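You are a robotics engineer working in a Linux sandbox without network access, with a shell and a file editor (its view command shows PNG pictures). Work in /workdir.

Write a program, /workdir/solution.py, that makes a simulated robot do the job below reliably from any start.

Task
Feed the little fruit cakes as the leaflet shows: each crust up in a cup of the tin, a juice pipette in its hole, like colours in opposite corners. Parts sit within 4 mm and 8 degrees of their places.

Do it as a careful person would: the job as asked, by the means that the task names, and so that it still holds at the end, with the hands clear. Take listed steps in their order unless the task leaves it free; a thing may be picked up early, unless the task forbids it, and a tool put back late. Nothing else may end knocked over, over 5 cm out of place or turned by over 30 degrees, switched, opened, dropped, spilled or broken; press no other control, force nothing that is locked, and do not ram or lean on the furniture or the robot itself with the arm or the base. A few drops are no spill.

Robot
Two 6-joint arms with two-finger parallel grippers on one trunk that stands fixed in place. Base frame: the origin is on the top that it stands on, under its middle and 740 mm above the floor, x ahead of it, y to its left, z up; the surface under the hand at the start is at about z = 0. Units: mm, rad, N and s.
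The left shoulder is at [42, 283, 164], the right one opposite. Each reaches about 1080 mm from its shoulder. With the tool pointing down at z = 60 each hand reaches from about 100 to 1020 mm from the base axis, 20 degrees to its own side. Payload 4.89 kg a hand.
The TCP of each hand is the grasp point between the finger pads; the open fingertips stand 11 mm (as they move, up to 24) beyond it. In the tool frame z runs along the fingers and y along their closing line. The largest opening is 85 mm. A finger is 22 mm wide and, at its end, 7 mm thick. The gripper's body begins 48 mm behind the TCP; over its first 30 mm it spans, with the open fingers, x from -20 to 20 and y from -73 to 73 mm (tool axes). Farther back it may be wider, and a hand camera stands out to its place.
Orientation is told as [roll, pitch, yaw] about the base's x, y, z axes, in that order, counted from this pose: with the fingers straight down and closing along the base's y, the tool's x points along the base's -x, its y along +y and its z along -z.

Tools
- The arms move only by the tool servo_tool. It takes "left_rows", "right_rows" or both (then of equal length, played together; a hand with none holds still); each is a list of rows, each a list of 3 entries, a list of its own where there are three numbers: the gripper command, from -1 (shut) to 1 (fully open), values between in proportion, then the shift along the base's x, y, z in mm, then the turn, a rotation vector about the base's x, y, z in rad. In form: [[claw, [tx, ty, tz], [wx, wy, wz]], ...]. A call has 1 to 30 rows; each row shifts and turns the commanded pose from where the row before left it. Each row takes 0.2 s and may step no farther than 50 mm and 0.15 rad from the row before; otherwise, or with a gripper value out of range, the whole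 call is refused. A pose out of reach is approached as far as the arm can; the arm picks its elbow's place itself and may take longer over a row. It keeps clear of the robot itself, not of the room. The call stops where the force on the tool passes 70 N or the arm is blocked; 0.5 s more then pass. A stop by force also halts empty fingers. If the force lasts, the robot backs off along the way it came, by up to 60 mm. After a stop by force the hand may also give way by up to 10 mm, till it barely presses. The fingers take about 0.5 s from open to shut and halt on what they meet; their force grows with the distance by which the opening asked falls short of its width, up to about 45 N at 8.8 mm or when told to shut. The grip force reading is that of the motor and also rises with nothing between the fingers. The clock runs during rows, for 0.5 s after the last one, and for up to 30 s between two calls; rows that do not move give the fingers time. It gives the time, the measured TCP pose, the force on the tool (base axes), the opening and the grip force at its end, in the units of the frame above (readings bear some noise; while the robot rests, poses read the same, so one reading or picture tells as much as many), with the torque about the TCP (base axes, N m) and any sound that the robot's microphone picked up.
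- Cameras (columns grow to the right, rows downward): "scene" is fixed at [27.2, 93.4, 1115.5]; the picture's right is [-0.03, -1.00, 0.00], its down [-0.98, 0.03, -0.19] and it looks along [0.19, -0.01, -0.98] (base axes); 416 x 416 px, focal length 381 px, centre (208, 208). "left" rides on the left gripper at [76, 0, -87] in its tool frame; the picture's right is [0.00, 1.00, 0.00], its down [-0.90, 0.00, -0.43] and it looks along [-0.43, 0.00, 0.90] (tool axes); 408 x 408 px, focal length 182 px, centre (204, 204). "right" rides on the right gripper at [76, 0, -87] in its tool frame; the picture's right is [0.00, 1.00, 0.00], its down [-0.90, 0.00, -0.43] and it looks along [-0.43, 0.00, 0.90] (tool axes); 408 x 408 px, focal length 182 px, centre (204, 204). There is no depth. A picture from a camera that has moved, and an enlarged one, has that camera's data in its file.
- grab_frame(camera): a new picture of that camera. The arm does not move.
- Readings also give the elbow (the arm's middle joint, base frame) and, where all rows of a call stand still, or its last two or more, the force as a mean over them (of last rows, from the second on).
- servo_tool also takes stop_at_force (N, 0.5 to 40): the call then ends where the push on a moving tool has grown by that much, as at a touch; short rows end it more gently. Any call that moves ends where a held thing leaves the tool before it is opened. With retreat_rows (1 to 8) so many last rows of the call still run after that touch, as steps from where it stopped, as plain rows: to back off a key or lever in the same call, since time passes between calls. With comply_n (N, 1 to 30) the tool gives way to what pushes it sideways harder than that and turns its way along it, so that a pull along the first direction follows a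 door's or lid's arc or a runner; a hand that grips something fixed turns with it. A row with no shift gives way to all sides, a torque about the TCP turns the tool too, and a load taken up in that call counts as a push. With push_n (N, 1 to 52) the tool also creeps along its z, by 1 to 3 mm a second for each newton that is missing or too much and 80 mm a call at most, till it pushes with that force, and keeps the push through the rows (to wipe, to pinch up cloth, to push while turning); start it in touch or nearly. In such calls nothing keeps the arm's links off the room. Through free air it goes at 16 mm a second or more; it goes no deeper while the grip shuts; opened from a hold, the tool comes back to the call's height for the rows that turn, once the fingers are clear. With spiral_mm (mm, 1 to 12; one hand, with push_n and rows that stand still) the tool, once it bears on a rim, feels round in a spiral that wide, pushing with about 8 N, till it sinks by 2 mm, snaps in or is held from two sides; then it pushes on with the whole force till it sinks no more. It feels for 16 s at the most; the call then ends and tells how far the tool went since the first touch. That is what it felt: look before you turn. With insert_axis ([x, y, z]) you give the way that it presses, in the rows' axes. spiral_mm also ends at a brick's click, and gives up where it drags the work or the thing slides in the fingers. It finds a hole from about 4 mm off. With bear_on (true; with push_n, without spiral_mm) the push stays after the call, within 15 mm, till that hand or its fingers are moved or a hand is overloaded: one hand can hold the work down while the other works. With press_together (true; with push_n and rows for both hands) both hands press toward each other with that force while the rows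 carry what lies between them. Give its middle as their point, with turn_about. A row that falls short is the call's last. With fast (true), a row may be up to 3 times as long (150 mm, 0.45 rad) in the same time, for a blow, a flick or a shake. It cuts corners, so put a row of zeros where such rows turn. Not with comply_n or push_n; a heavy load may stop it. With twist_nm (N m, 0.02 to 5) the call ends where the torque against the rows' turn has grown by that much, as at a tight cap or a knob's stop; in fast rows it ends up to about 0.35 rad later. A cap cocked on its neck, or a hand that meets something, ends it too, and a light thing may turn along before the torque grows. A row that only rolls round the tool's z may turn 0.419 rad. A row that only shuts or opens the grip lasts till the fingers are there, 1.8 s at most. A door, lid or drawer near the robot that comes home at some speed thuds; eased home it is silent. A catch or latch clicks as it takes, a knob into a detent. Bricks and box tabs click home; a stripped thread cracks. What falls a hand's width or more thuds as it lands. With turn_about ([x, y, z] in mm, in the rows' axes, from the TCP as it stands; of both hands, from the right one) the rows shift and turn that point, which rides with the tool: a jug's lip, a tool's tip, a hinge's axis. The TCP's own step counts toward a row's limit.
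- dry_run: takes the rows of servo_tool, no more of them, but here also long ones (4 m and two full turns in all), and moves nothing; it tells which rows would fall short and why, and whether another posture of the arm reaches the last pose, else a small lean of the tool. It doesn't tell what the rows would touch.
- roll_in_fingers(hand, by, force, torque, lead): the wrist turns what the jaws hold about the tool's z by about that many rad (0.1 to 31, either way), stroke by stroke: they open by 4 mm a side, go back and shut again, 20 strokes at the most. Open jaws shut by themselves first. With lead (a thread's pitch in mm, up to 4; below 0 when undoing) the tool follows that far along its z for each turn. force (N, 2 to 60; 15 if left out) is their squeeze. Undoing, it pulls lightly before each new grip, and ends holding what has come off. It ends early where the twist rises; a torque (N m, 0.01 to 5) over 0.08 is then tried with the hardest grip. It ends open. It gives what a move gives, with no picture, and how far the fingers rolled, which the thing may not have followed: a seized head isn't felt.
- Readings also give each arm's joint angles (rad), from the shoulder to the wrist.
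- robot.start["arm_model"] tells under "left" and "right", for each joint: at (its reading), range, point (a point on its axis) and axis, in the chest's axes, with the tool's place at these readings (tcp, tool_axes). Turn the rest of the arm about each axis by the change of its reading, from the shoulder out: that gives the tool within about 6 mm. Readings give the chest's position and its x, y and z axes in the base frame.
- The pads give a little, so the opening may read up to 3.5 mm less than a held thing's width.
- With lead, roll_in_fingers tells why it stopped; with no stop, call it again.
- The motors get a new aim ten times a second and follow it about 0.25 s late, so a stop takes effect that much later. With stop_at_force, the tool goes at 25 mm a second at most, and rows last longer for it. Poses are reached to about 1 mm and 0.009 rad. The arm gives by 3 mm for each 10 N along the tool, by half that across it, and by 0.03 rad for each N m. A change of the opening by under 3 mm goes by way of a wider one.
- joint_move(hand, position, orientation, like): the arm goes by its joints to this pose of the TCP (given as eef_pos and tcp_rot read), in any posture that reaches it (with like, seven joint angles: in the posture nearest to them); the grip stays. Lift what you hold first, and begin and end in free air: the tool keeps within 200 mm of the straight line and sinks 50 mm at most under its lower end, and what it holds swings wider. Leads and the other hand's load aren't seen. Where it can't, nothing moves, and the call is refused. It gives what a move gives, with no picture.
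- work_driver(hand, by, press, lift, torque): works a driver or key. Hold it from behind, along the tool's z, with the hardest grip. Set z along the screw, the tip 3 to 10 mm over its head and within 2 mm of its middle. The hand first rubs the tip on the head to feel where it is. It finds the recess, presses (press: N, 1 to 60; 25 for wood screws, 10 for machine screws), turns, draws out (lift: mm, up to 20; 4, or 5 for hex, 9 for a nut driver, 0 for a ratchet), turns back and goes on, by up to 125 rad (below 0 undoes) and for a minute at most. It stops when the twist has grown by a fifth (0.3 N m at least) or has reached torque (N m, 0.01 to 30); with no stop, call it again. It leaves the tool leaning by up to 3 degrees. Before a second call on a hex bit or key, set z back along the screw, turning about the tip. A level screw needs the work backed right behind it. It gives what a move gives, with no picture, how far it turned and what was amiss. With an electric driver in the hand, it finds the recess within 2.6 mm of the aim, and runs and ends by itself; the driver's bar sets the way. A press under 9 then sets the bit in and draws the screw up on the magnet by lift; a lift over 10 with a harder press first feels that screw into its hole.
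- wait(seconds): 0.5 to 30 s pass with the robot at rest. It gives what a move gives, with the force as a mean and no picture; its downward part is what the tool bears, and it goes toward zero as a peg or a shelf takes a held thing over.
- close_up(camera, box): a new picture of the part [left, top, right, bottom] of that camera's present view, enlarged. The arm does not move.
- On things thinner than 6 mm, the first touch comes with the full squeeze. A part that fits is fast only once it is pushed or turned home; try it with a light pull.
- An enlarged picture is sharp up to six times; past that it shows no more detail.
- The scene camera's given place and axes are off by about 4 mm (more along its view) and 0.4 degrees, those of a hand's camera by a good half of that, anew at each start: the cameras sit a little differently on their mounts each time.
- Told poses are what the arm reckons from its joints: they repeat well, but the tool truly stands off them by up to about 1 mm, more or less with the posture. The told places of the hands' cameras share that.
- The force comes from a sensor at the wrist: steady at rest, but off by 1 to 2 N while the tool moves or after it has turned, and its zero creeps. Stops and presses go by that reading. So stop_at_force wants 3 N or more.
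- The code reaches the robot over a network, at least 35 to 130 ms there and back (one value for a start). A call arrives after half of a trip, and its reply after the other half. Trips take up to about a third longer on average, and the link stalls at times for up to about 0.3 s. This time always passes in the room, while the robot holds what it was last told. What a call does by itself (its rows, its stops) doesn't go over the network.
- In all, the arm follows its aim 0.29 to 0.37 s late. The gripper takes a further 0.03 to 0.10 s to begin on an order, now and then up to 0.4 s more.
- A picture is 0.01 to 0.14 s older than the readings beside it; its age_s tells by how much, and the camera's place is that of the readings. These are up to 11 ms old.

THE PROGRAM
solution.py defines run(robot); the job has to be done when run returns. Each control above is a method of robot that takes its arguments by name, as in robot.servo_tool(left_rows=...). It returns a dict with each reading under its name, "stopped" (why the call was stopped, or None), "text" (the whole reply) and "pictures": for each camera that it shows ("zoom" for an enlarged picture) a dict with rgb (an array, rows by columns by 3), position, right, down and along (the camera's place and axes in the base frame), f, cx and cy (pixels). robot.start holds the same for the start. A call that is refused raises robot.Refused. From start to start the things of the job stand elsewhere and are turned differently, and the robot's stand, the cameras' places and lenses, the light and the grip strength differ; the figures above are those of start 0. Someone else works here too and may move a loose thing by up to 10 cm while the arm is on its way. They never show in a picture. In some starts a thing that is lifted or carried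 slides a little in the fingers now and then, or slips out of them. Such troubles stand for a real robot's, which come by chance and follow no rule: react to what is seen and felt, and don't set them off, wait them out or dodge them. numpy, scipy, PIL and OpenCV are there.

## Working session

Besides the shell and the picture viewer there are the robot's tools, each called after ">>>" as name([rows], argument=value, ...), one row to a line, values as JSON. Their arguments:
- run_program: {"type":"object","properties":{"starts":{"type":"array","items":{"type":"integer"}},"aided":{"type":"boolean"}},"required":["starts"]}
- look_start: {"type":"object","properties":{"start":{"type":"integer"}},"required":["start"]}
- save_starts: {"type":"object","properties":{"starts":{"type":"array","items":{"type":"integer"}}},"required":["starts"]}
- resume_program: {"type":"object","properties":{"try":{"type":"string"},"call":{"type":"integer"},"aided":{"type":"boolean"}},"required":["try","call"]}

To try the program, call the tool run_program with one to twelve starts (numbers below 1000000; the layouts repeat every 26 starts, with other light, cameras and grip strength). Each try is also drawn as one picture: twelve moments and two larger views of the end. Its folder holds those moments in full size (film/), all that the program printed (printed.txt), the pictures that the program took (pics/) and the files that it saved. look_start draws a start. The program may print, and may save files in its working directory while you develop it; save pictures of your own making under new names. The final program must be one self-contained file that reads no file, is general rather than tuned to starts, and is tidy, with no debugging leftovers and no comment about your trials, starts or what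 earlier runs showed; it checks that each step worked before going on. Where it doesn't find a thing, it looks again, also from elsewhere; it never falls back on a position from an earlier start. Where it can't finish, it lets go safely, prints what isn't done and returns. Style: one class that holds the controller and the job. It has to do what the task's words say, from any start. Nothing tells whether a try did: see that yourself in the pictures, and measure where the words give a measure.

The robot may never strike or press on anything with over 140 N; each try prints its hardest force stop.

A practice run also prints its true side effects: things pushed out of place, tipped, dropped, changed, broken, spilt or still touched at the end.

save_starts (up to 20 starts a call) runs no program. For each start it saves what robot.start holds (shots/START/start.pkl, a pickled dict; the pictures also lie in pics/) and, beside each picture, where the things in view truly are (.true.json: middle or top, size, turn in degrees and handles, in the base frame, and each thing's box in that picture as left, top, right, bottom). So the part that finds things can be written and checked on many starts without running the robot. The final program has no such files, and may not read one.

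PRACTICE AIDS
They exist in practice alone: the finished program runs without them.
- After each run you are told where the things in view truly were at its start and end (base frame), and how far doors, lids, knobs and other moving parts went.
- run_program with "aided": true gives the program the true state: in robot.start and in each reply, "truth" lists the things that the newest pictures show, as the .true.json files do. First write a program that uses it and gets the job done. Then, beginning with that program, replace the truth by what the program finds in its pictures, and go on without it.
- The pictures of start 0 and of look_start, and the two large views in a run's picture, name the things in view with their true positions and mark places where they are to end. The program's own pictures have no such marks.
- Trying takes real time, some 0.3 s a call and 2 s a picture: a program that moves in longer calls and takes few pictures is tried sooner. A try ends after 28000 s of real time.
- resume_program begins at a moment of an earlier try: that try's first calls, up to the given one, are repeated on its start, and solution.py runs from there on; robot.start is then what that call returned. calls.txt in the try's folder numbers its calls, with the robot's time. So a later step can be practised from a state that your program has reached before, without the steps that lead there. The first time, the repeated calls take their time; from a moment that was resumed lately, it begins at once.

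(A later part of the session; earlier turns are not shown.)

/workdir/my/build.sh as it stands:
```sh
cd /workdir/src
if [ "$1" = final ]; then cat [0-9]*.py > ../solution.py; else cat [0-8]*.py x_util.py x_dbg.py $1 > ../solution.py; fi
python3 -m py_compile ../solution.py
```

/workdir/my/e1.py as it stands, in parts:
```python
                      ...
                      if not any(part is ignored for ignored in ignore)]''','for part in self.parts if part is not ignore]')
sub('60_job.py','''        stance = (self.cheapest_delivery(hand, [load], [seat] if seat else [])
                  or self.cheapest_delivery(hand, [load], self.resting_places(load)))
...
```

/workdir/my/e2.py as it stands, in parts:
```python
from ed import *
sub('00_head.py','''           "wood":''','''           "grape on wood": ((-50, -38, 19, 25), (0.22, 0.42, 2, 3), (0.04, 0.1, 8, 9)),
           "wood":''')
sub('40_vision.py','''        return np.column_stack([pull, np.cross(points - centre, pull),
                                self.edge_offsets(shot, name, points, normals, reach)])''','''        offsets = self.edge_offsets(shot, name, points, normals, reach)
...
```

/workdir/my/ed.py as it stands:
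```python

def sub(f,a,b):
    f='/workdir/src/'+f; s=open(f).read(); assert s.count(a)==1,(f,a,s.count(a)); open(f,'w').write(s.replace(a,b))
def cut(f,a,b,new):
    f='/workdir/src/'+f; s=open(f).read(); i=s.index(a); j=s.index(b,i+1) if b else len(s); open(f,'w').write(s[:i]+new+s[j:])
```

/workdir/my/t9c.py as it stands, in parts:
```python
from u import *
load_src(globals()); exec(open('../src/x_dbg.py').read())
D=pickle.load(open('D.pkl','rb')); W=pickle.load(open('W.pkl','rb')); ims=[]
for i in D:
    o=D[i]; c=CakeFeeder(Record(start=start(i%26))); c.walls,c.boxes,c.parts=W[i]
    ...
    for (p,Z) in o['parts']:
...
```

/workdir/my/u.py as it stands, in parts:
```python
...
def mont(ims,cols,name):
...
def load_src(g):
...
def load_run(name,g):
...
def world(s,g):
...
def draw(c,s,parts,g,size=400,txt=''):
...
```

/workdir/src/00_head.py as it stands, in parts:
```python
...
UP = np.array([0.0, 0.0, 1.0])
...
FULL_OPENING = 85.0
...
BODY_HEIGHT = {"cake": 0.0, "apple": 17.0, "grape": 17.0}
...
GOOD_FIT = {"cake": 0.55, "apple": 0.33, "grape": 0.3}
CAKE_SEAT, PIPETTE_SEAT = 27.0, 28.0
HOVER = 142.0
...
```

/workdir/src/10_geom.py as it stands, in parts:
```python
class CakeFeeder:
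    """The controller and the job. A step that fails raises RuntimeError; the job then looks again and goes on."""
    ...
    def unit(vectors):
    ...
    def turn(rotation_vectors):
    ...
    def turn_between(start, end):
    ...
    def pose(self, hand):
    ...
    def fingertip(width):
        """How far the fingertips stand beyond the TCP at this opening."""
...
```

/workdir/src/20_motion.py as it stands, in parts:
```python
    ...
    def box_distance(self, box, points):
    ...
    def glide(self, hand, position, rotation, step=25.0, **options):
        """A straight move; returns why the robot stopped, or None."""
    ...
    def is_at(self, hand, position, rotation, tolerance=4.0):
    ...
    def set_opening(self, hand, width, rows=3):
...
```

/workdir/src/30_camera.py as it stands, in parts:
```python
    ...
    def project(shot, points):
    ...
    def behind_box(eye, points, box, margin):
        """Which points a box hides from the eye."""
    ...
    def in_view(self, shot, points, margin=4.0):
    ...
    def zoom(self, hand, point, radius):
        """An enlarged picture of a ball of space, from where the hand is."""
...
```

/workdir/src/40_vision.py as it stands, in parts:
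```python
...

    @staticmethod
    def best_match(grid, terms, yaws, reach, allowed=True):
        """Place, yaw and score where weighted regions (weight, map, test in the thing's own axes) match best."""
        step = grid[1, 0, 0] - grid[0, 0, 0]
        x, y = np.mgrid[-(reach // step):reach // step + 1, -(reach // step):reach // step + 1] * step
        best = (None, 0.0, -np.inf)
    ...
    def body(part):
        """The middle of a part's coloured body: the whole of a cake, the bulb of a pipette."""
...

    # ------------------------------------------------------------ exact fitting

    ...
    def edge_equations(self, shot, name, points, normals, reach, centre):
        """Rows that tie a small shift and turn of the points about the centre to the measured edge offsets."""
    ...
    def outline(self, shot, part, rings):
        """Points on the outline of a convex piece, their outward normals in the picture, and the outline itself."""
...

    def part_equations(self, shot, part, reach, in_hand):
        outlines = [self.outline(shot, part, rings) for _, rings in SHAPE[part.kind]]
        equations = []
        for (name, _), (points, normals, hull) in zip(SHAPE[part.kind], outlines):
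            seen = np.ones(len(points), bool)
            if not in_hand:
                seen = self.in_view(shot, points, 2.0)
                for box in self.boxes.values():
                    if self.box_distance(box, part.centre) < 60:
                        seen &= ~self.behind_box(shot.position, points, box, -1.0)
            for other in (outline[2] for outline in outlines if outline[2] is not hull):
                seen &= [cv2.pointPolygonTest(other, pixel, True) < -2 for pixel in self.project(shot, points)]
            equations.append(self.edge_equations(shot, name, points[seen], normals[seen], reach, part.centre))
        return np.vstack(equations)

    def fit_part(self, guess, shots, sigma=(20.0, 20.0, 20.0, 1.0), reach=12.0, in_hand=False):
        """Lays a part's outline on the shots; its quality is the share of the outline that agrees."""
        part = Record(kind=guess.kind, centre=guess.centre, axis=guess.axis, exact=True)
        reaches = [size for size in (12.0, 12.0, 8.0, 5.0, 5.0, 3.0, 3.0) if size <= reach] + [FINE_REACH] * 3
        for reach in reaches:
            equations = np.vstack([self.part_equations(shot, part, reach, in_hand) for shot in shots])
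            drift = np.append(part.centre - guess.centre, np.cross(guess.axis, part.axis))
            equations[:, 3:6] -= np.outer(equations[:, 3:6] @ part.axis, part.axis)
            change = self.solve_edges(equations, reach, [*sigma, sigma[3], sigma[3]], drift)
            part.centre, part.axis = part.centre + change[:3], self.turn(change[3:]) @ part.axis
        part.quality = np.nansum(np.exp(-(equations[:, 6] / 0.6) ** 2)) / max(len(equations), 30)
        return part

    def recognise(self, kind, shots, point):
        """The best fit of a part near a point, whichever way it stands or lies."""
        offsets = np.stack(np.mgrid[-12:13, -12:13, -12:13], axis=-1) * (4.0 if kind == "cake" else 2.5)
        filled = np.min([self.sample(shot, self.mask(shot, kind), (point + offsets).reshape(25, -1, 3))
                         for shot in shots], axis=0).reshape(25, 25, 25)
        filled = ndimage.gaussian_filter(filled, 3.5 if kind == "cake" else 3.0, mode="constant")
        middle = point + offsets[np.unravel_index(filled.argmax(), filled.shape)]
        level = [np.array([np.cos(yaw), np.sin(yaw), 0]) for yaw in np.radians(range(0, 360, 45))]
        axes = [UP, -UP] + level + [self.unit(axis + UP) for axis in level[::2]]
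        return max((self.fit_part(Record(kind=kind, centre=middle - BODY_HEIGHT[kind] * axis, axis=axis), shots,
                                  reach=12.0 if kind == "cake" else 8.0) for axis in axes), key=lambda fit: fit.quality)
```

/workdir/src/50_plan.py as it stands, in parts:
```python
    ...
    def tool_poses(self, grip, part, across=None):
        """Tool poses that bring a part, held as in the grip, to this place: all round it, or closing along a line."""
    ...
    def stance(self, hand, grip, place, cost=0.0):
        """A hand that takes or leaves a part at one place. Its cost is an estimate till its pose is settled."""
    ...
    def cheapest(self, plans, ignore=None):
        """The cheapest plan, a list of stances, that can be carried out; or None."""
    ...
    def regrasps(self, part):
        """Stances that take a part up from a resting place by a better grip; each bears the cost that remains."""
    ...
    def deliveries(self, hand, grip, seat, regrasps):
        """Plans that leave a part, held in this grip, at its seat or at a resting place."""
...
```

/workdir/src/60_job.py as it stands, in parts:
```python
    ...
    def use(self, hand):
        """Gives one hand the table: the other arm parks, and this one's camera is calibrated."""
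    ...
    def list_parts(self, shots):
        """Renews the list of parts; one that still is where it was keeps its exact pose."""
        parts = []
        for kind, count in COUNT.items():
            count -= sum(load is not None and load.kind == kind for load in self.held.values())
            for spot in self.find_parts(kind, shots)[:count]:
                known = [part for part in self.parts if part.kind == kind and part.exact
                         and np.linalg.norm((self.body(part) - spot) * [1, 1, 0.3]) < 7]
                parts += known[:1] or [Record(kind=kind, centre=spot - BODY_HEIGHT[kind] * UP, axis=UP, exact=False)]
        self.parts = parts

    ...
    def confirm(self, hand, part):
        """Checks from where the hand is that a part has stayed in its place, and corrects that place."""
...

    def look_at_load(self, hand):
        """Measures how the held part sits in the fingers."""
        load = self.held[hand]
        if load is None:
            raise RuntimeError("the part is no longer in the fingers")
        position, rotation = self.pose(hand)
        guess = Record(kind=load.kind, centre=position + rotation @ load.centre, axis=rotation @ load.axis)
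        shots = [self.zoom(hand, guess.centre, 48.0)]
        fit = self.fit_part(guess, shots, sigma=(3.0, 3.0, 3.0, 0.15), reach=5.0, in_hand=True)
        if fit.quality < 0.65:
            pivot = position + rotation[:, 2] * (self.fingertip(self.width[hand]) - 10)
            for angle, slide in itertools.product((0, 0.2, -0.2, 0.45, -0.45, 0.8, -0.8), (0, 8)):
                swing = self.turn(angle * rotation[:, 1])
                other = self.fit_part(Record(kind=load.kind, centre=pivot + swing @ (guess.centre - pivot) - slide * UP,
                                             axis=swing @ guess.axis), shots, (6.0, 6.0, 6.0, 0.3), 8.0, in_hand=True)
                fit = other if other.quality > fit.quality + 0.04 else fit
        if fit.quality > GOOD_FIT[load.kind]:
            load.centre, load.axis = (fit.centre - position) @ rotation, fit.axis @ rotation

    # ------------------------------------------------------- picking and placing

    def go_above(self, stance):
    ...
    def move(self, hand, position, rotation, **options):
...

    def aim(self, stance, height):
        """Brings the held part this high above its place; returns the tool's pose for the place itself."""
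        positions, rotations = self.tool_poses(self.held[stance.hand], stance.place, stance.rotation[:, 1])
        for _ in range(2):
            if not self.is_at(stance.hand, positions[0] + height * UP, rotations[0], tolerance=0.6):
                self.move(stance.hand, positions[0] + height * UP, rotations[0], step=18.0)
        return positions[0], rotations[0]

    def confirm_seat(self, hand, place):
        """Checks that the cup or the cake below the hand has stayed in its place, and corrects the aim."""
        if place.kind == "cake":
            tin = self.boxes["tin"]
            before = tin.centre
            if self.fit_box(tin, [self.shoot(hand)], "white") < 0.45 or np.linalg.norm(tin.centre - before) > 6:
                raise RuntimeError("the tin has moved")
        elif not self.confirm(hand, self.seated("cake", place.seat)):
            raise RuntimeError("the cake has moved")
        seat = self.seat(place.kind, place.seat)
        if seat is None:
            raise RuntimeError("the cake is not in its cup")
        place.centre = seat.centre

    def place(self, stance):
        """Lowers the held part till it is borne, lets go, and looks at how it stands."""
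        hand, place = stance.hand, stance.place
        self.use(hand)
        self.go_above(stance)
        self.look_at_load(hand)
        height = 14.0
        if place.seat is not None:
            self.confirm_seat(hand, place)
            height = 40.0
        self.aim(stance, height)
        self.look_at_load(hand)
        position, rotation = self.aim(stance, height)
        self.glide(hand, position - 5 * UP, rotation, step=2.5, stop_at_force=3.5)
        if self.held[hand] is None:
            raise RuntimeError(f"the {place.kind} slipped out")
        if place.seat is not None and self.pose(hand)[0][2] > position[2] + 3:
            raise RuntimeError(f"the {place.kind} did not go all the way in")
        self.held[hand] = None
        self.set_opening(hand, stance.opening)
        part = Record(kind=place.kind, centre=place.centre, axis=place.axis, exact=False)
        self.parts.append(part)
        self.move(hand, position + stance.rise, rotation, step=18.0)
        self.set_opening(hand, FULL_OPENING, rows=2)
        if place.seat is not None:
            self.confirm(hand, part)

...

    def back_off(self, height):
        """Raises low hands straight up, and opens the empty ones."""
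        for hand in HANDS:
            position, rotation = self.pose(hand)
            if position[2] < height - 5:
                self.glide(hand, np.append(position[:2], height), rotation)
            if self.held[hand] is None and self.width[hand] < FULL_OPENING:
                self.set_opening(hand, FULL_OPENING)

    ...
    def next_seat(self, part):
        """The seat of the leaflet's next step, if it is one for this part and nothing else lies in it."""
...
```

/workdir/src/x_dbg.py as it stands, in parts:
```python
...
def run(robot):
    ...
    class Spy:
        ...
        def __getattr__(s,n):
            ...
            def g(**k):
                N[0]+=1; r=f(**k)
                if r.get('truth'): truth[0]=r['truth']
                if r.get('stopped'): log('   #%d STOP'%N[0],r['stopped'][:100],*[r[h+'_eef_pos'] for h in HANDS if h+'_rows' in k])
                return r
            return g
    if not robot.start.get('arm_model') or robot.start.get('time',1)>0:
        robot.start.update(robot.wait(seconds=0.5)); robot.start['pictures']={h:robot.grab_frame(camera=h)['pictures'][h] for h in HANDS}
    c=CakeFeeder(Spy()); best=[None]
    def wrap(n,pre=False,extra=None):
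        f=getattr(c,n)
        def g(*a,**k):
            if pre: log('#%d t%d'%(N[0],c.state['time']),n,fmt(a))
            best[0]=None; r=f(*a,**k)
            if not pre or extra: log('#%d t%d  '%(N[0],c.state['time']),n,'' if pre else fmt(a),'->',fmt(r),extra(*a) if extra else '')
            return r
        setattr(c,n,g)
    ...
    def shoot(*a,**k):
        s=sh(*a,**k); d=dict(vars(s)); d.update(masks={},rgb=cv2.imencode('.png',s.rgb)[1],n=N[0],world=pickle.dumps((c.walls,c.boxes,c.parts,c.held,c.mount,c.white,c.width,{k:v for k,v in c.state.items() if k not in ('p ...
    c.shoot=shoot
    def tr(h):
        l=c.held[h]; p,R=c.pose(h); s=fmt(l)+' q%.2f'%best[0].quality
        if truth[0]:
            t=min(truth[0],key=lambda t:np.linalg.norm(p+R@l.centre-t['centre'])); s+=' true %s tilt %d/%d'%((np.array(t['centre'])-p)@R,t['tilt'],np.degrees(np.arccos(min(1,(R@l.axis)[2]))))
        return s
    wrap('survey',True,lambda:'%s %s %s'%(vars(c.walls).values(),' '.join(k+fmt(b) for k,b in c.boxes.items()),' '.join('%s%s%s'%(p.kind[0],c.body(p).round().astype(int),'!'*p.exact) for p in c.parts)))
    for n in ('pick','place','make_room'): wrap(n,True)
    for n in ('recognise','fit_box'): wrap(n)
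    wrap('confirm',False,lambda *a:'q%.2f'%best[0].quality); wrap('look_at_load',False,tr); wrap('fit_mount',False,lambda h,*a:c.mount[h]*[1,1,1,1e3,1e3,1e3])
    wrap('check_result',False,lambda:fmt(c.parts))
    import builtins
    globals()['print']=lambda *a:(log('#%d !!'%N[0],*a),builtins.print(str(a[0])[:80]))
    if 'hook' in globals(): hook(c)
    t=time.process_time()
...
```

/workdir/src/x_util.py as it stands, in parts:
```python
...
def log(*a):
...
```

```bash
cd /workdir/my; cat > e3.py <<'E'
from ed import *
sub('40_vision.py','''            seen = np.ones(len(points), bool)
            if not in_hand:
''','''            # In the hand a bulb's flanks mirror the black pads, so only its ends count.
            seen = (np.abs(normals[:, 0]) < 0.6) | (name in ("cake", "white"))
            if not in_hand:
''')
sub('40_vision.py','normals[seen], reach, part.centre))','normals[seen], reach, self.body(part)))')
sub('40_vision.py','np.append(part.centre - guess.centre,','np.append(self.body(part) - self.body(guess),')
sub('40_vision.py','''            part.centre, part.axis = part.centre + change[:3], self.turn(change[3:]) @ part.axis
''','''            part = self.part_at(part.kind, self.body(part) + change[:3], self.turn(change[3:]) @ part.axis, exact=True)
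''')
sub('40_vision.py','''        part = Record(kind=guess.kind, centre=guess.centre, axis=guess.axis, exact=True)
''','''        part = guess
''')
sub('40_vision.py','''    # ------------------------------------------------------------ exact fitting''','''    @staticmethod
    def part_at(kind, body, axis, exact=False):
        return Record(kind=kind, centre=body - BODY_HEIGHT[kind] * axis, axis=axis, exact=exact)

    # ------------------------------------------------------------ exact fitting''')
sub('40_vision.py','''        return max((self.fit_part(Record(kind=kind, centre=middle - BODY_HEIGHT[kind] * axis, axis=axis), shots,
                                  reach=12.0 if kind == "cake" else 8.0) for axis in axes), key=lambda fit: fit.quality)''',
'''        return max((self.fit_part(self.part_at(kind, middle, axis), shots, reach=12.0 if kind == "cake" else 8.0)
                    for axis in axes), key=lambda fit: fit.quality)''')
sub('60_job.py','[Record(kind=kind, centre=spot - BODY_HEIGHT[kind] * UP, axis=UP, exact=False)]','[self.part_at(kind, spot, UP)]')
cut('60_job.py','''        fit = self.fit_part(guess, shots, sigma=(3.0, 3.0, 3.0, 0.15)''','''        if fit.quality > GOOD_FIT[load.kind]''','''        # One picture doesn't tell the distance of so small a thing as a pipette; it is taken to slide only downward.
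        sideways = 4.0 if load.kind == "cake" else 0.03
        fit = self.fit_part(guess, shots, (sideways, sideways, 4.0, 0.15), 5.0, in_hand=True)
        if fit.quality < 0.65:
            pivot = position + rotation[:, 2] * (self.fingertip(self.width[hand]) - 10)
            for angle, slide in itertools.product((0, 0.2, -0.2, 0.45, -0.45, 0.8, -0.8), (0, 8)):
                swing = self.turn(angle * rotation[:, 1])
                other = Record(kind=load.kind, centre=pivot + swing @ (guess.centre - pivot) - slide * UP,
                               axis=swing @ guess.axis)
                other = self.fit_part(other, shots, (sideways, sideways, 6.0, 0.3), 8.0, in_hand=True)
                fit = other if other.quality > fit.quality + 0.04 else fit
''')
E
python3 e3.py; cat > v2.py <<'E'
from u import *
import re,sys
load_src(globals()); G=globals(); exec(open('../src/x_dbg.py').read())
for run_ in sys.argv[1:]:
    S={s.n:s for s in load_run(run_,G)}; ims=[]; prev=None
    for l in open(glob.glob(f'../runs/{run_}*/log.txt')[0]):
        m=re.match(r'#(\d+) .*look_at_load.*(apple|grape)\(.*true \[(.*)\] tilt (\d+)',l)
        if not m: continue
        s=S[int(m[1])]; c=world(s,G); t=np.array(m[3].split(),float); h=s.camera; c.zoom=lambda *a:s
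        if prev is None or abs(prev.centre[2]-t[2])>12: prev=Record(kind=m[2],centre=np.array([0,0,29.3]),axis=-UP)
        c.held[h]=prev; q=[]; fp=c.fit_part
        def f(*a,**k): r=fp(*a,**k); q.append(r.quality); return r
        c.fit_part=f; c.look_at_load(h); p,R=c.pose(h)
        print(m[1],prev.centre-t,prev.axis[:2],'q%.2f'%max(q),len(q),'tilt %s/%.0f'%(m[4],np.degrees(np.arccos((R@prev.axis)[2]))),'z',t[2])
        ims.append(draw(c,s,[Record(kind=m[2],centre=p+R@prev.centre,axis=R@prev.axis)],G,408)[60:380,120:290])
        if len(ims)>=21: break
    mont(ims,7,'/tmp/a.png')
E
python3 v2.py 010_start39 010_start35
```

```text
138 [-0.14 -0.36  1.76] [ 0.03 -0.  ] q0.89 1 tilt 3/4 z 29.34
140 [ 1.21 -0.29  1.22] [ 0.01 -0.01] q0.80 1 tilt 2/2 z 28.85
143 [ 0.73 -0.61  1.47] [ 0.02 -0.02] q0.86 1 tilt 4/5 z 28.91
171 [ 0.66 -0.68 -0.88] [-0.01 -0.  ] q0.74 1 tilt 0/0 z 35.4
173 [ 0.69 -0.36  1.52] [0.02 0.  ] q0.80 1 tilt 3/4 z 37.05
176 [-0.24 -0.87  6.24] [ 0.07 -0.02] q0.69 1 tilt 4/8 z 36.96
204 [ 0.05 -0.25  5.43] [ 0.06 -0.01] q0.73 1 tilt 0/3 z 37.2
206 [ 0.24 -0.55  5.91] [ 0.07 -0.01] q0.75 1 tilt 4/7 z 37.3
210 [-0.05  0.02  6.37] [ 0.07 -0.01] q0.62 15 tilt 5/9 z 37.88
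239 [-0.44 -0.41  6.35] [ 0.08 -0.  ] q0.71 1 tilt 0/5 z 40.0
241 [-0.48 -0.09  8.82] [ 0.1 -0. ] q0.74 1 tilt 4/10 z 39.14
244 [-0.28 -0.1   8.86] [ 0.1  -0.01] q0.74 1 tilt 3/8 z 39.47
276 [-16.35   2.03  15.02] [ 0.6 -0.1] q0.46 15 tilt 0/37 z 40.8
278 [-11.7   -4.33  -8.33] [0.81 0.1 ] q0.59 15 tilt 14/53 z 40.7
282 [ 6.14 -2.22 -5.72] [ 0.12 -0.04] q0.67 15 tilt 59/52 z 41.36
315 [-1.07  0.22 -7.05] [ 0.47 -0.05] q0.51 15 tilt 26/35 z 43.86
317 [-5.84 -0.35  2.03] [ 0.44 -0.08] q0.64 15 tilt 29/4 z 43.76
321 [ 0.47 -1.11  8.1 ] [ 0.13 -0.03] q0.70 15 tilt 25/18 z 43.6
353 [-11.75  -3.13   9.66] [0.55 0.09] q0.50 15 tilt 23/57 z 45.24
355 [-11.27  -4.85   8.62] [0.55 0.17] q0.38 15 tilt 3/38 z 45.4
358 [-11.8   -4.61   8.13] [0.56 0.17] q0.49 15 tilt 31/6 z 45.17
137 [-0.95  0.12  1.89] [0.03 0.01] q0.84 1 tilt 2/3 z 29.8
139 [-2.9   0.66  0.82] [0.19 0.02] q0.78 15 tilt 3/7 z 29.82
142 [-0.76 -0.3   1.76] [0.03 0.01] q0.82 1 tilt 4/5 z 29.73
170 [-0.57 -0.09  0.91] [ 0.01 -0.01] q0.86 1 tilt 1/1 z 29.8
172 [-0.24  0.09  0.89] [ 0.01 -0.01] q0.84 1 tilt 4/4 z 29.47
176 [-0.38 -0.75  6.39] [ 0.07 -0.01] q0.76 1 tilt 6/9 z 29.49
205 [-0.75 -0.44  4.64] [ 0.06 -0.02] q0.72 1 tilt 1/4 z 32.5
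207 [-2.81 -0.05  1.48] [ 0.1  -0.02] q0.37 15 tilt 5/9 z 32.28
210 [-0.41 -0.5   1.81] [0.01 0.  ] q0.47 15 tilt 13/13 z 32.45
239 [-0.95 -0.61  1.68] [ 0.01 -0.02] q0.74 1 tilt 1/1 z 32.5
241 [-2.71  0.11  0.86] [ 0.09 -0.02] q0.43 15 tilt 4/8 z 32.48
245 [-0.77 -0.29  2.24] [ 0.01 -0.  ] q0.50 15 tilt 13/13 z 32.07
274 [-1.07 -0.45  2.64] [ 0.01 -0.03] q0.78 1 tilt 1/2 z 39.2
276 [-21.52   0.5    4.31] [0.86 0.  ] q0.35 15 tilt 4/62 z 39.71
280 [-0.67  0.27 11.96] [0.16 0.01] q0.69 15 tilt 10/19 z 39.47
308 [ 0.98 -0.03  4.62] [ 0.09 -0.01] q0.72 1 tilt 0/5 z 44.9
310 [-20.39   0.95   3.57] [ 0.84 -0.02] q0.38 15 tilt 3/59 z 45.16
314 [ 3.22  0.06 -2.81] [0.05 0.01] q0.76 15 tilt 8/11 z 45.33
343 [ 3.34  0.24 -4.45] [0.05 0.01] q0.78 1 tilt 0/2 z 48.2
345 [ 1.31 -0.17  0.25] [ 0.06 -0.  ] q0.62 15 tilt 3/6 z 47.9
349 [ 1.05 -0.33  0.19] [ 0.06 -0.  ] q0.33 15 tilt 41/38 z 47.96
```

View /tmp/a.png

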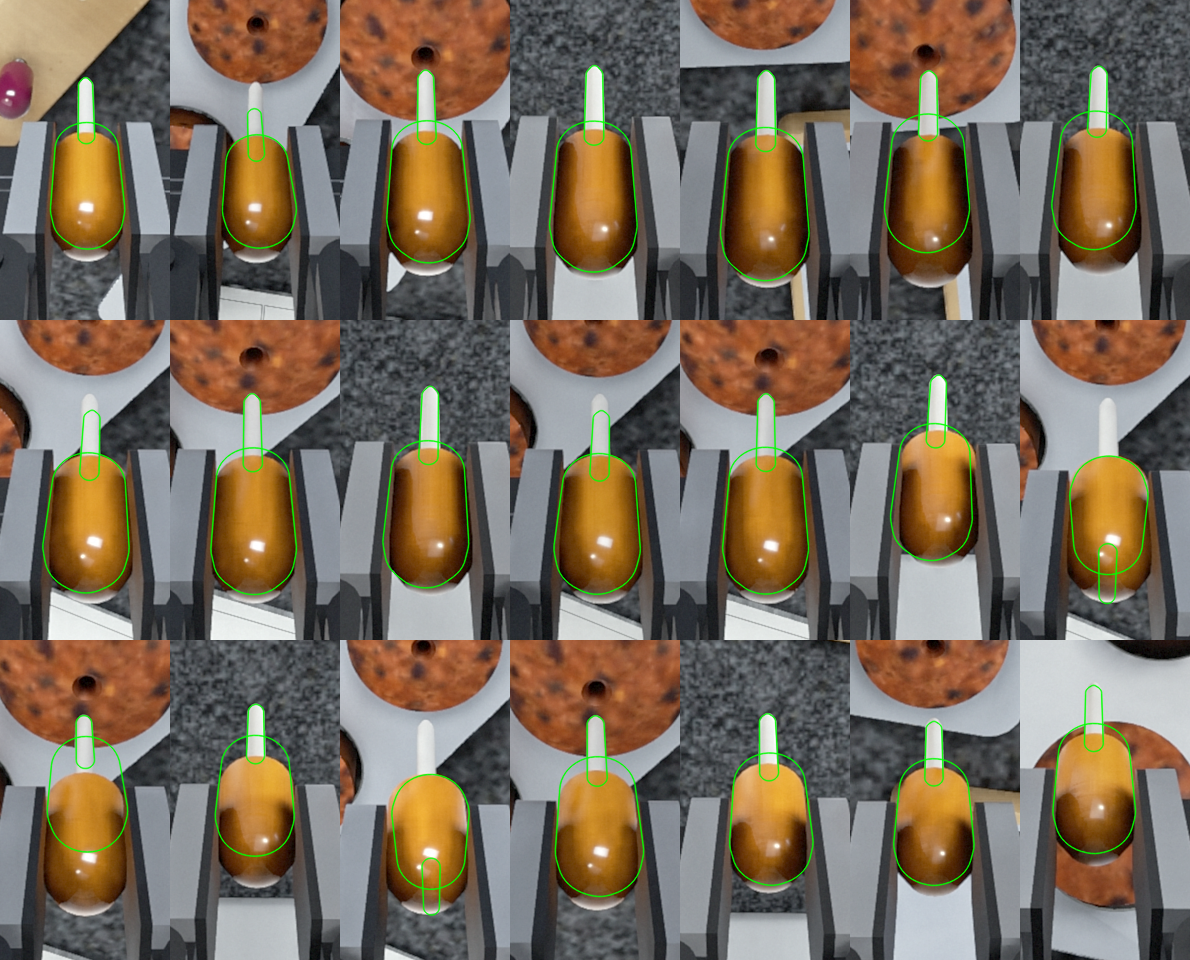

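```bash
cd /workdir/my; cat > e4.py <<'E'
from ed import *
cut('40_vision.py','    def part_equations','    def fit_part','''    def part_equations(self, shot, part, reach):
        """Edge equations for the outline of a part, as far as nothing known hides it."""
        outlines = [self.outline(shot, part, rings) for _, rings in SHAPE[part.kind]]
        equations = []
        for (name, _), (points, normals, hull) in zip(SHAPE[part.kind], outlines):
            seen = self.in_view(shot, points, 2.0)
            for box in self.boxes.values():
                if self.box_distance(box, part.centre) < 60:
                    seen &= ~self.behind_box(shot.position, points, box, -1.0)
            for other in (outline[2] for outline in outlines if outline[2] is not hull):
                seen &= [cv2.pointPolygonTest(other, pixel, True) < -2 for pixel in self.project(shot, points)]
            equations.append(self.edge_equations(shot, name, points[seen], normals[seen], reach, self.body(part)))
        return np.vstack(equations)

    def load_equations(self, shot, part, reach):
        """Edge equations for a held part. A bulb mirrors the black gripper, so only its shoulder and tip count."""
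        pieces = [("cake", CAKE, -2)] if part.kind == "cake" else [(part.kind, BULB[:2], 0.5), ("white", STEM[:3], -0.3)]
        tipward = self.unit(self.project(shot, part.centre - part.axis) - self.project(shot, part.centre))
        equations = []
        for name, rings, facing in pieces:
            points, normals, _ = self.outline(shot, part, rings)
            seen = normals @ tipward > facing
            equations.append(self.edge_equations(shot, name, points[seen], normals[seen], reach, self.body(part)))
        return np.vstack(equations)

''')
sub('40_vision.py','''self.part_equations(shot, part, reach, in_hand) for''','measure(shot, part, reach) for')
sub('40_vision.py','''        part = guess
''','''        part, measure = guess, self.load_equations if in_hand else self.part_equations
''')
cut('00_head.py','BULB = ','COUNT =','''CAKE = [(-25.0, 23.0), (-23.5, 24.55), (18.0, 27.6), (22.9, 17.0), (25.2, 5.0)]
BULB = [(0.0, 2.5), (5.0, 7.3), (25.7, 7.3), (28.5, 6.75), (30.9, 5.15), (32.45, 2.8), (33.0, 0.1)]
STEM = [(-33.0, 1.0), (-30.0, 2.0), (-17.0, 2.0), (0.0, 2.0)]
SHAPE = {"cake": [("cake", CAKE)], "apple": [("apple", BULB), ("white", STEM)],
         "grape": [("grape", BULB), ("white", STEM)]}
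''')
cut('60_job.py','    def look_at_load','    # ------------------------------------------------------- picking','''    def look_at_load(self, hand, height_known=False):
        """Measures how the held part sits in the fingers."""
        load = self.held[hand]
        if load is None:
            raise RuntimeError("the part is no longer in the fingers")
        position, rotation = self.pose(hand)
        centre, axis = position + rotation @ load.centre, rotation @ load.axis
        pivot = position + rotation[:, 2] * (self.fingertip(self.width[hand]) - 10)
        shots, sigma, swing, best = [self.zoom(hand, centre, 48.0)], (4.0, 4.0, 4.0, 0.2), 0.25, None
        if load.kind != "cake":
            # One picture doesn't tell the distance of so slim a thing: unless touch did, it has slid straight down.
            sigma, swing = (2.0, 2.0, 0.03, 0.06) if height_known else (0.03, 0.03, 6.0, 0.06), 0.08
        for turns, slide in itertools.product((0, 1, -1, 2, -2, 3, -3), (0,) if height_known else (0, 6, 12)):
            swung = self.turn(turns * swing * rotation[:, 1])
            guess = Record(kind=load.kind, centre=pivot + swung @ (centre - pivot) - slide * UP, axis=swung @ axis)
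            fit = self.fit_part(guess, shots, sigma, 5.0, in_hand=True)
            if best is None or fit.quality > best.quality + 0.06:
                best = fit
            if best.quality > 0.72:
                break
        if best.quality > GOOD_HOLD[load.kind]:
            load.centre, load.axis = (best.centre - position) @ rotation, best.axis @ rotation

''')
sub('00_head.py','CAKE_SEAT,','GOOD_HOLD = {"cake": 0.5, "apple": 0.22, "grape": 0.22}\nCAKE_SEAT,')
E
python3 e4.py; python3 v2.py 010_start39 010_start35; python3 t9c.py
```

```text
138 [ 0.43 -0.32 -1.84] [-0.01  0.  ] q0.94 1 tilt 3/2 z 29.34
140 [ 1.59 -0.23 -1.11] [-0.02 -0.01] q0.84 1 tilt 2/1 z 28.85
143 [ 1.18 -0.57 -1.38] [-0.02 -0.02] q0.87 1 tilt 4/3 z 28.91
171 [ 0.74 -0.62 -1.54] [-0.02 -0.  ] q0.98 1 tilt 0/1 z 35.4
173 [ 1.03 -0.35 -0.95] [-0.01  0.  ] q0.98 1 tilt 3/3 z 37.05
176 [ 0.66 -0.84 -0.98] [-0.01 -0.01] q0.88 1 tilt 4/4 z 36.96
204 [ 0.82 -0.2  -1.01] [-0.01 -0.  ] q0.98 1 tilt 0/1 z 37.2
206 [ 1.15 -0.54 -1.54] [-0.01 -0.  ] q0.99 1 tilt 4/3 z 37.3
210 [ 0.87  0.02 -1.28] [-0.01 -0.01] q0.89 1 tilt 5/4 z 37.88
239 [ 0.57 -0.4  -1.92] [-0.01  0.  ] q0.98 1 tilt 0/1 z 40.0
241 [ 0.75 -0.13 -1.19] [-0.01  0.  ] q0.98 1 tilt 4/4 z 39.14
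244 [ 0.97 -0.15 -1.26] [-0.01 -0.01] q0.98 1 tilt 3/3 z 39.47
276 [-1.67 -2.86  0.06] [0.11 0.19] q0.44 21 tilt 0/12 z 40.8
278 [-3.42 -0.83  2.91] [0.16 0.01] q0.50 21 tilt 14/16 z 40.7
282 [-2.91 -0.94  4.1 ] [-0.01  0.  ] q0.89 1 tilt 59/60 z 41.36
315 [-2.69 -0.91  2.79] [-0.03  0.12] q0.43 21 tilt 26/33 z 43.86
317 [-3.99 -0.32  5.04] [-0.06  0.01] q0.76 1 tilt 29/32 z 43.76
321 [-5.4  -0.04  8.3 ] [-0.05  0.01] q0.93 1 tilt 25/27 z 43.6
353 [-4.14 -0.2   7.36] [-0.04  0.02] q0.68 21 tilt 23/21 z 45.24
355 [-3.49  0.04  6.7 ] [-0.05 -0.01] q0.66 21 tilt 3/1 z 45.4
358 [-3.76  0.04  5.84] [-0.04  0.  ] q0.91 1 tilt 31/33 z 45.17
137 [-0.42  0.12 -1.32] [-0.01  0.01] q0.96 1 tilt 2/1 z 29.8
139 [ 0.46  0.73 -1.35] [-0.01  0.01] q0.75 1 tilt 3/4 z 29.82
142 [-0.14 -0.3  -1.55] [-0.01  0.01] q0.97 1 tilt 4/3 z 29.73
170 [-0.15 -0.11 -1.27] [-0.01 -0.01] q0.89 1 tilt 1/0 z 29.8
172 [ 0.13  0.09 -0.94] [-0.01 -0.01] q0.88 1 tilt 4/3 z 29.47
176 [ 0.65 -0.57 -0.71] [-0.01  0.  ] q0.88 1 tilt 6/5 z 29.49
205 [ 0.01 -0.29 -0.89] [-0.01 -0.01] q0.89 1 tilt 1/1 z 32.5
207 [-3.59  0.28  1.5 ] [ 0.21 -0.01] q0.57 21 tilt 5/15 z 32.28
210 [ 0.2  -0.12 -0.46] [0.   0.02] q0.70 21 tilt 13/13 z 32.45
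239 [-0.16 -0.26 -0.88] [-0.01 -0.  ] q0.91 1 tilt 1/0 z 32.5
241 [-3.82  0.57  1.65] [0.19 0.  ] q0.58 21 tilt 4/14 z 32.48
245 [-0.56  0.18  0.41] [0.   0.01] q0.74 21 tilt 13/12 z 32.07
274 [-0.74 -0.02  0.8 ] [-0.01 -0.01] q0.92 1 tilt 1/1 z 39.2
276 [-5.59  0.95  6.15] [ 0.22 -0.  ] q0.46 21 tilt 4/15 z 39.71
280 [-1.91  0.49  2.81] [-0.    0.02] q0.85 4 tilt 10/9 z 39.47
308 [-1.42  0.21  2.73] [-0.02  0.  ] q0.93 1 tilt 0/1 z 44.9
310 [-1.14 -0.07  2.13] [-0.07  0.05] q0.37 21 tilt 3/6 z 45.16
314 [-1.4   0.17  2.32] [-0.02  0.01] q0.96 1 tilt 8/6 z 45.33
343 [-1.5   0.36  2.1 ] [-0.02  0.01] q0.90 1 tilt 0/1 z 48.2
345 [-2.76 -0.08  6.05] [0.01 0.  ] q0.73 7 tilt 3/3 z 47.9
349 [-3.53 -0.18  6.58] [0.01 0.  ] q0.30 21 tilt 41/41 z 47.96
26 apple [ 0.14 -0.49  0.49] 2/2 q0.93 | grape [ 0.11 -0.39  0.52] 2/2 q0.92 | 
29 apple [-0.3 -0.   0.7] 2/2 q0.89 | grape [-0.59 -0.17  0.44] 2/2 q0.79 | 
31 apple [-0.58 -0.52  0.45] 2/2 q0.92 | apple [ 0.05 -0.74  0.74] 2/2 q0.86 | 
32 apple [ 0.26 -0.29  0.27] 2/2 q0.91 | grape [ 0.08 -1.23  0.05] 2/2 q0.89 | 
36 apple [-1.   -0.94  0.19] 2/2 q0.92 | grape [-0.07 -0.57  0.53] 2/2 q0.92 | 
37 apple [-1.6   0.91 -0.44] 2/2 q0.85 | grape [-1.08  0.74  0.3 ] 2/2 q0.87 | 
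39 apple [ 1.   -0.45  0.06] 2/2 q0.91 | grape [ 0.16 -0.65  0.07] 2/2 q0.94 | 
41 apple [1.24 0.27 0.37] 3/2 q0.89 | grape [0.84 0.02 0.66] 3/2 q0.89 | 
42 apple [-0.67  0.66  0.39] 1/2 q0.89 | grape [-0.33  0.2   0.84] 1/2 q0.86 | 
44 grape [ 0.06 -1.79  0.9 ] 1/2 q0.89 | apple [ 0.22 -1.39  0.94] 2/2 q0.83 | 
45 apple [ 0.23  0.76 -0.09] 2/2 q0.86 | grape [0.2  0.31 0.14] 2/2 q0.86 | 
48 apple [0.54 0.66 0.43] 2/2 q0.90 | grape [-0.18 -0.19  0.44] 1/2 q0.92 | 
```

View /tmp/a.png

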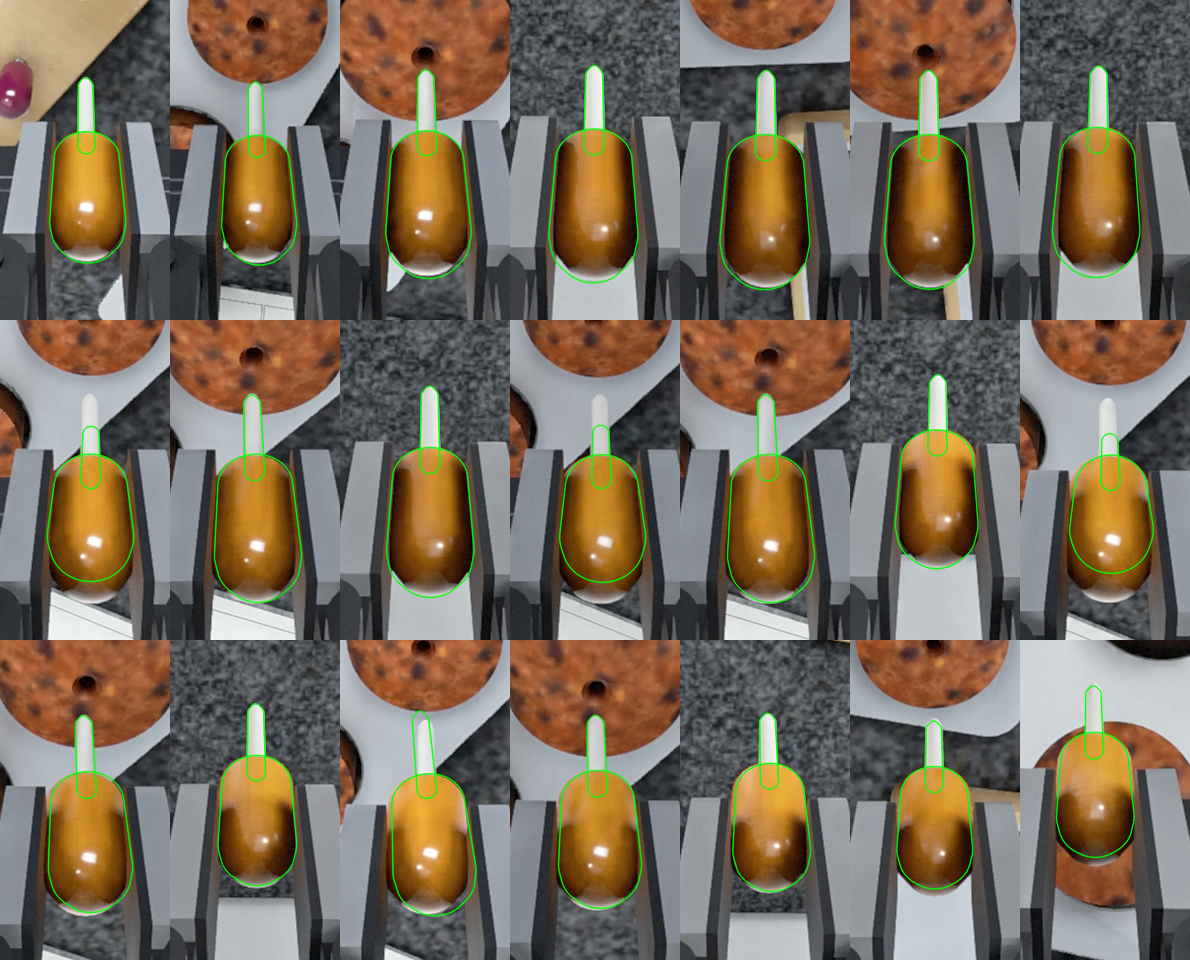

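```bash
cd /workdir/my; cat > e5.py <<'E'
from ed import *
sub('00_head.py','(5.0, 7.3)','(4.3, 7.3)')
sub('00_head.py','{"cake": 0.5, "apple": 0.22, "grape": 0.22}','{"cake": 0.5, "apple": 0.65, "grape": 0.65}')
sub('00_head.py','HOVER = ','STEM_DEPTH = 29.0\nHOVER = ')
cut('60_job.py','    def place(self','    def back_off','''    def lower(self, stance):
        """Lowers the held part till it is borne; tells whether it came to rest in its place."""
        hand, load = stance.hand, self.held[stance.hand]
        low = 14.0 if stance.place.seat is None else 38.0
        for height in (low + 12, low):
            self.aim(stance, height)
            self.look_at_load(hand)
            position, rotation = self.aimed_pose(stance)
            if (np.linalg.norm(position - stance.position) > 8
                    or np.linalg.norm(self.turn_between(rotation, stance.rotation)) > 0.07):
                return False
        position, rotation = self.aim(stance, low)
        self.glide(hand, position - 5 * UP, rotation, step=2.5, stop_at_force=3.5)
        if self.held[hand] is None:
            raise RuntimeError(f"the {load.kind} slipped out")
        short = self.pose(hand)[0][2] - position[2]
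        if load.kind != "cake" and short > 15:
            load.centre = load.centre + (STEM_DEPTH - short) * UP @ rotation
            self.look_at_load(hand, height_known=True)
        return stance.place.seat is None or short < 3

    def place(self, stance):
        """Puts the held part in its place and lets go; tells whether it did."""
        hand, place = stance.hand, stance.place
        self.use(hand)
        self.go_above(stance)
        if place.seat is not None:
            self.confirm_seat(hand, place)
        borne = self.lower(stance)
        position, rotation = self.pose(hand)
        if not borne:
            self.move(hand, np.append(position[:2], (stance.position + stance.rise)[2]), rotation, step=18.0)
            return False
        self.held[hand] = None
        self.set_opening(hand, stance.opening)
        self.parts.append(Record(kind=place.kind, centre=place.centre, axis=place.axis, exact=False))
        self.move(hand, position + stance.rise, rotation, step=18.0)
        self.set_opening(hand, FULL_OPENING, rows=2)
        if place.seat is not None:
            self.confirm(hand, self.parts[-1])
        return True

    def deliver(self, hand, to_seat):
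        """Takes the held part to its seat if this grip allows it, else to a resting place."""
        for attempt in range(6):
            self.look_at_load(hand)
            load = self.held[hand]
            seat = self.next_seat(load) if to_seat and attempt < 4 else None
            plan = (self.cheapest(self.deliveries(hand, load, seat, []))
                    or self.cheapest(self.deliveries(hand, load, None, self.regrasps(load))))
            if plan is None:
                break
            if self.place(plan[0]):
                return
        raise RuntimeError(f"the {load.kind} could not be put in its place")

''')
cut('60_job.py','    def aim(self','    def confirm_seat','''    def aimed_pose(self, stance):
        """The tool's pose that brings the held part, as it now sits in the fingers, to its place."""
        positions, rotations = self.tool_poses(self.held[stance.hand], stance.place, stance.rotation[:, 1])
        return positions[0], rotations[0]

    def aim(self, stance, height):
        """Brings the held part this high above its place; returns the tool's pose for the place itself."""
        position, rotation = self.aimed_pose(stance)
        for _ in range(2):
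            if not self.is_at(stance.hand, position + height * UP, rotation, tolerance=0.6):
                self.move(stance.hand, position + height * UP, rotation, step=18.0)
        return position, rotation

''')
sub('x_dbg.py',"    c=CakeFeeder(Spy()); best=[None]","    globals()['MAX_TROUBLES']=3; globals()['MAX_MOVES']=18\n    c=CakeFeeder(Spy()); best=[None]")
sub('x_dbg.py',"vars(c.walls).values()","(int(c.walls.back),int(c.walls.left))")
sub('x_dbg.py',"r['stopped'][:100]","r['stopped'][11:70]")
E
python3 e5.py; bash build.sh
```

```text
(no output)
```

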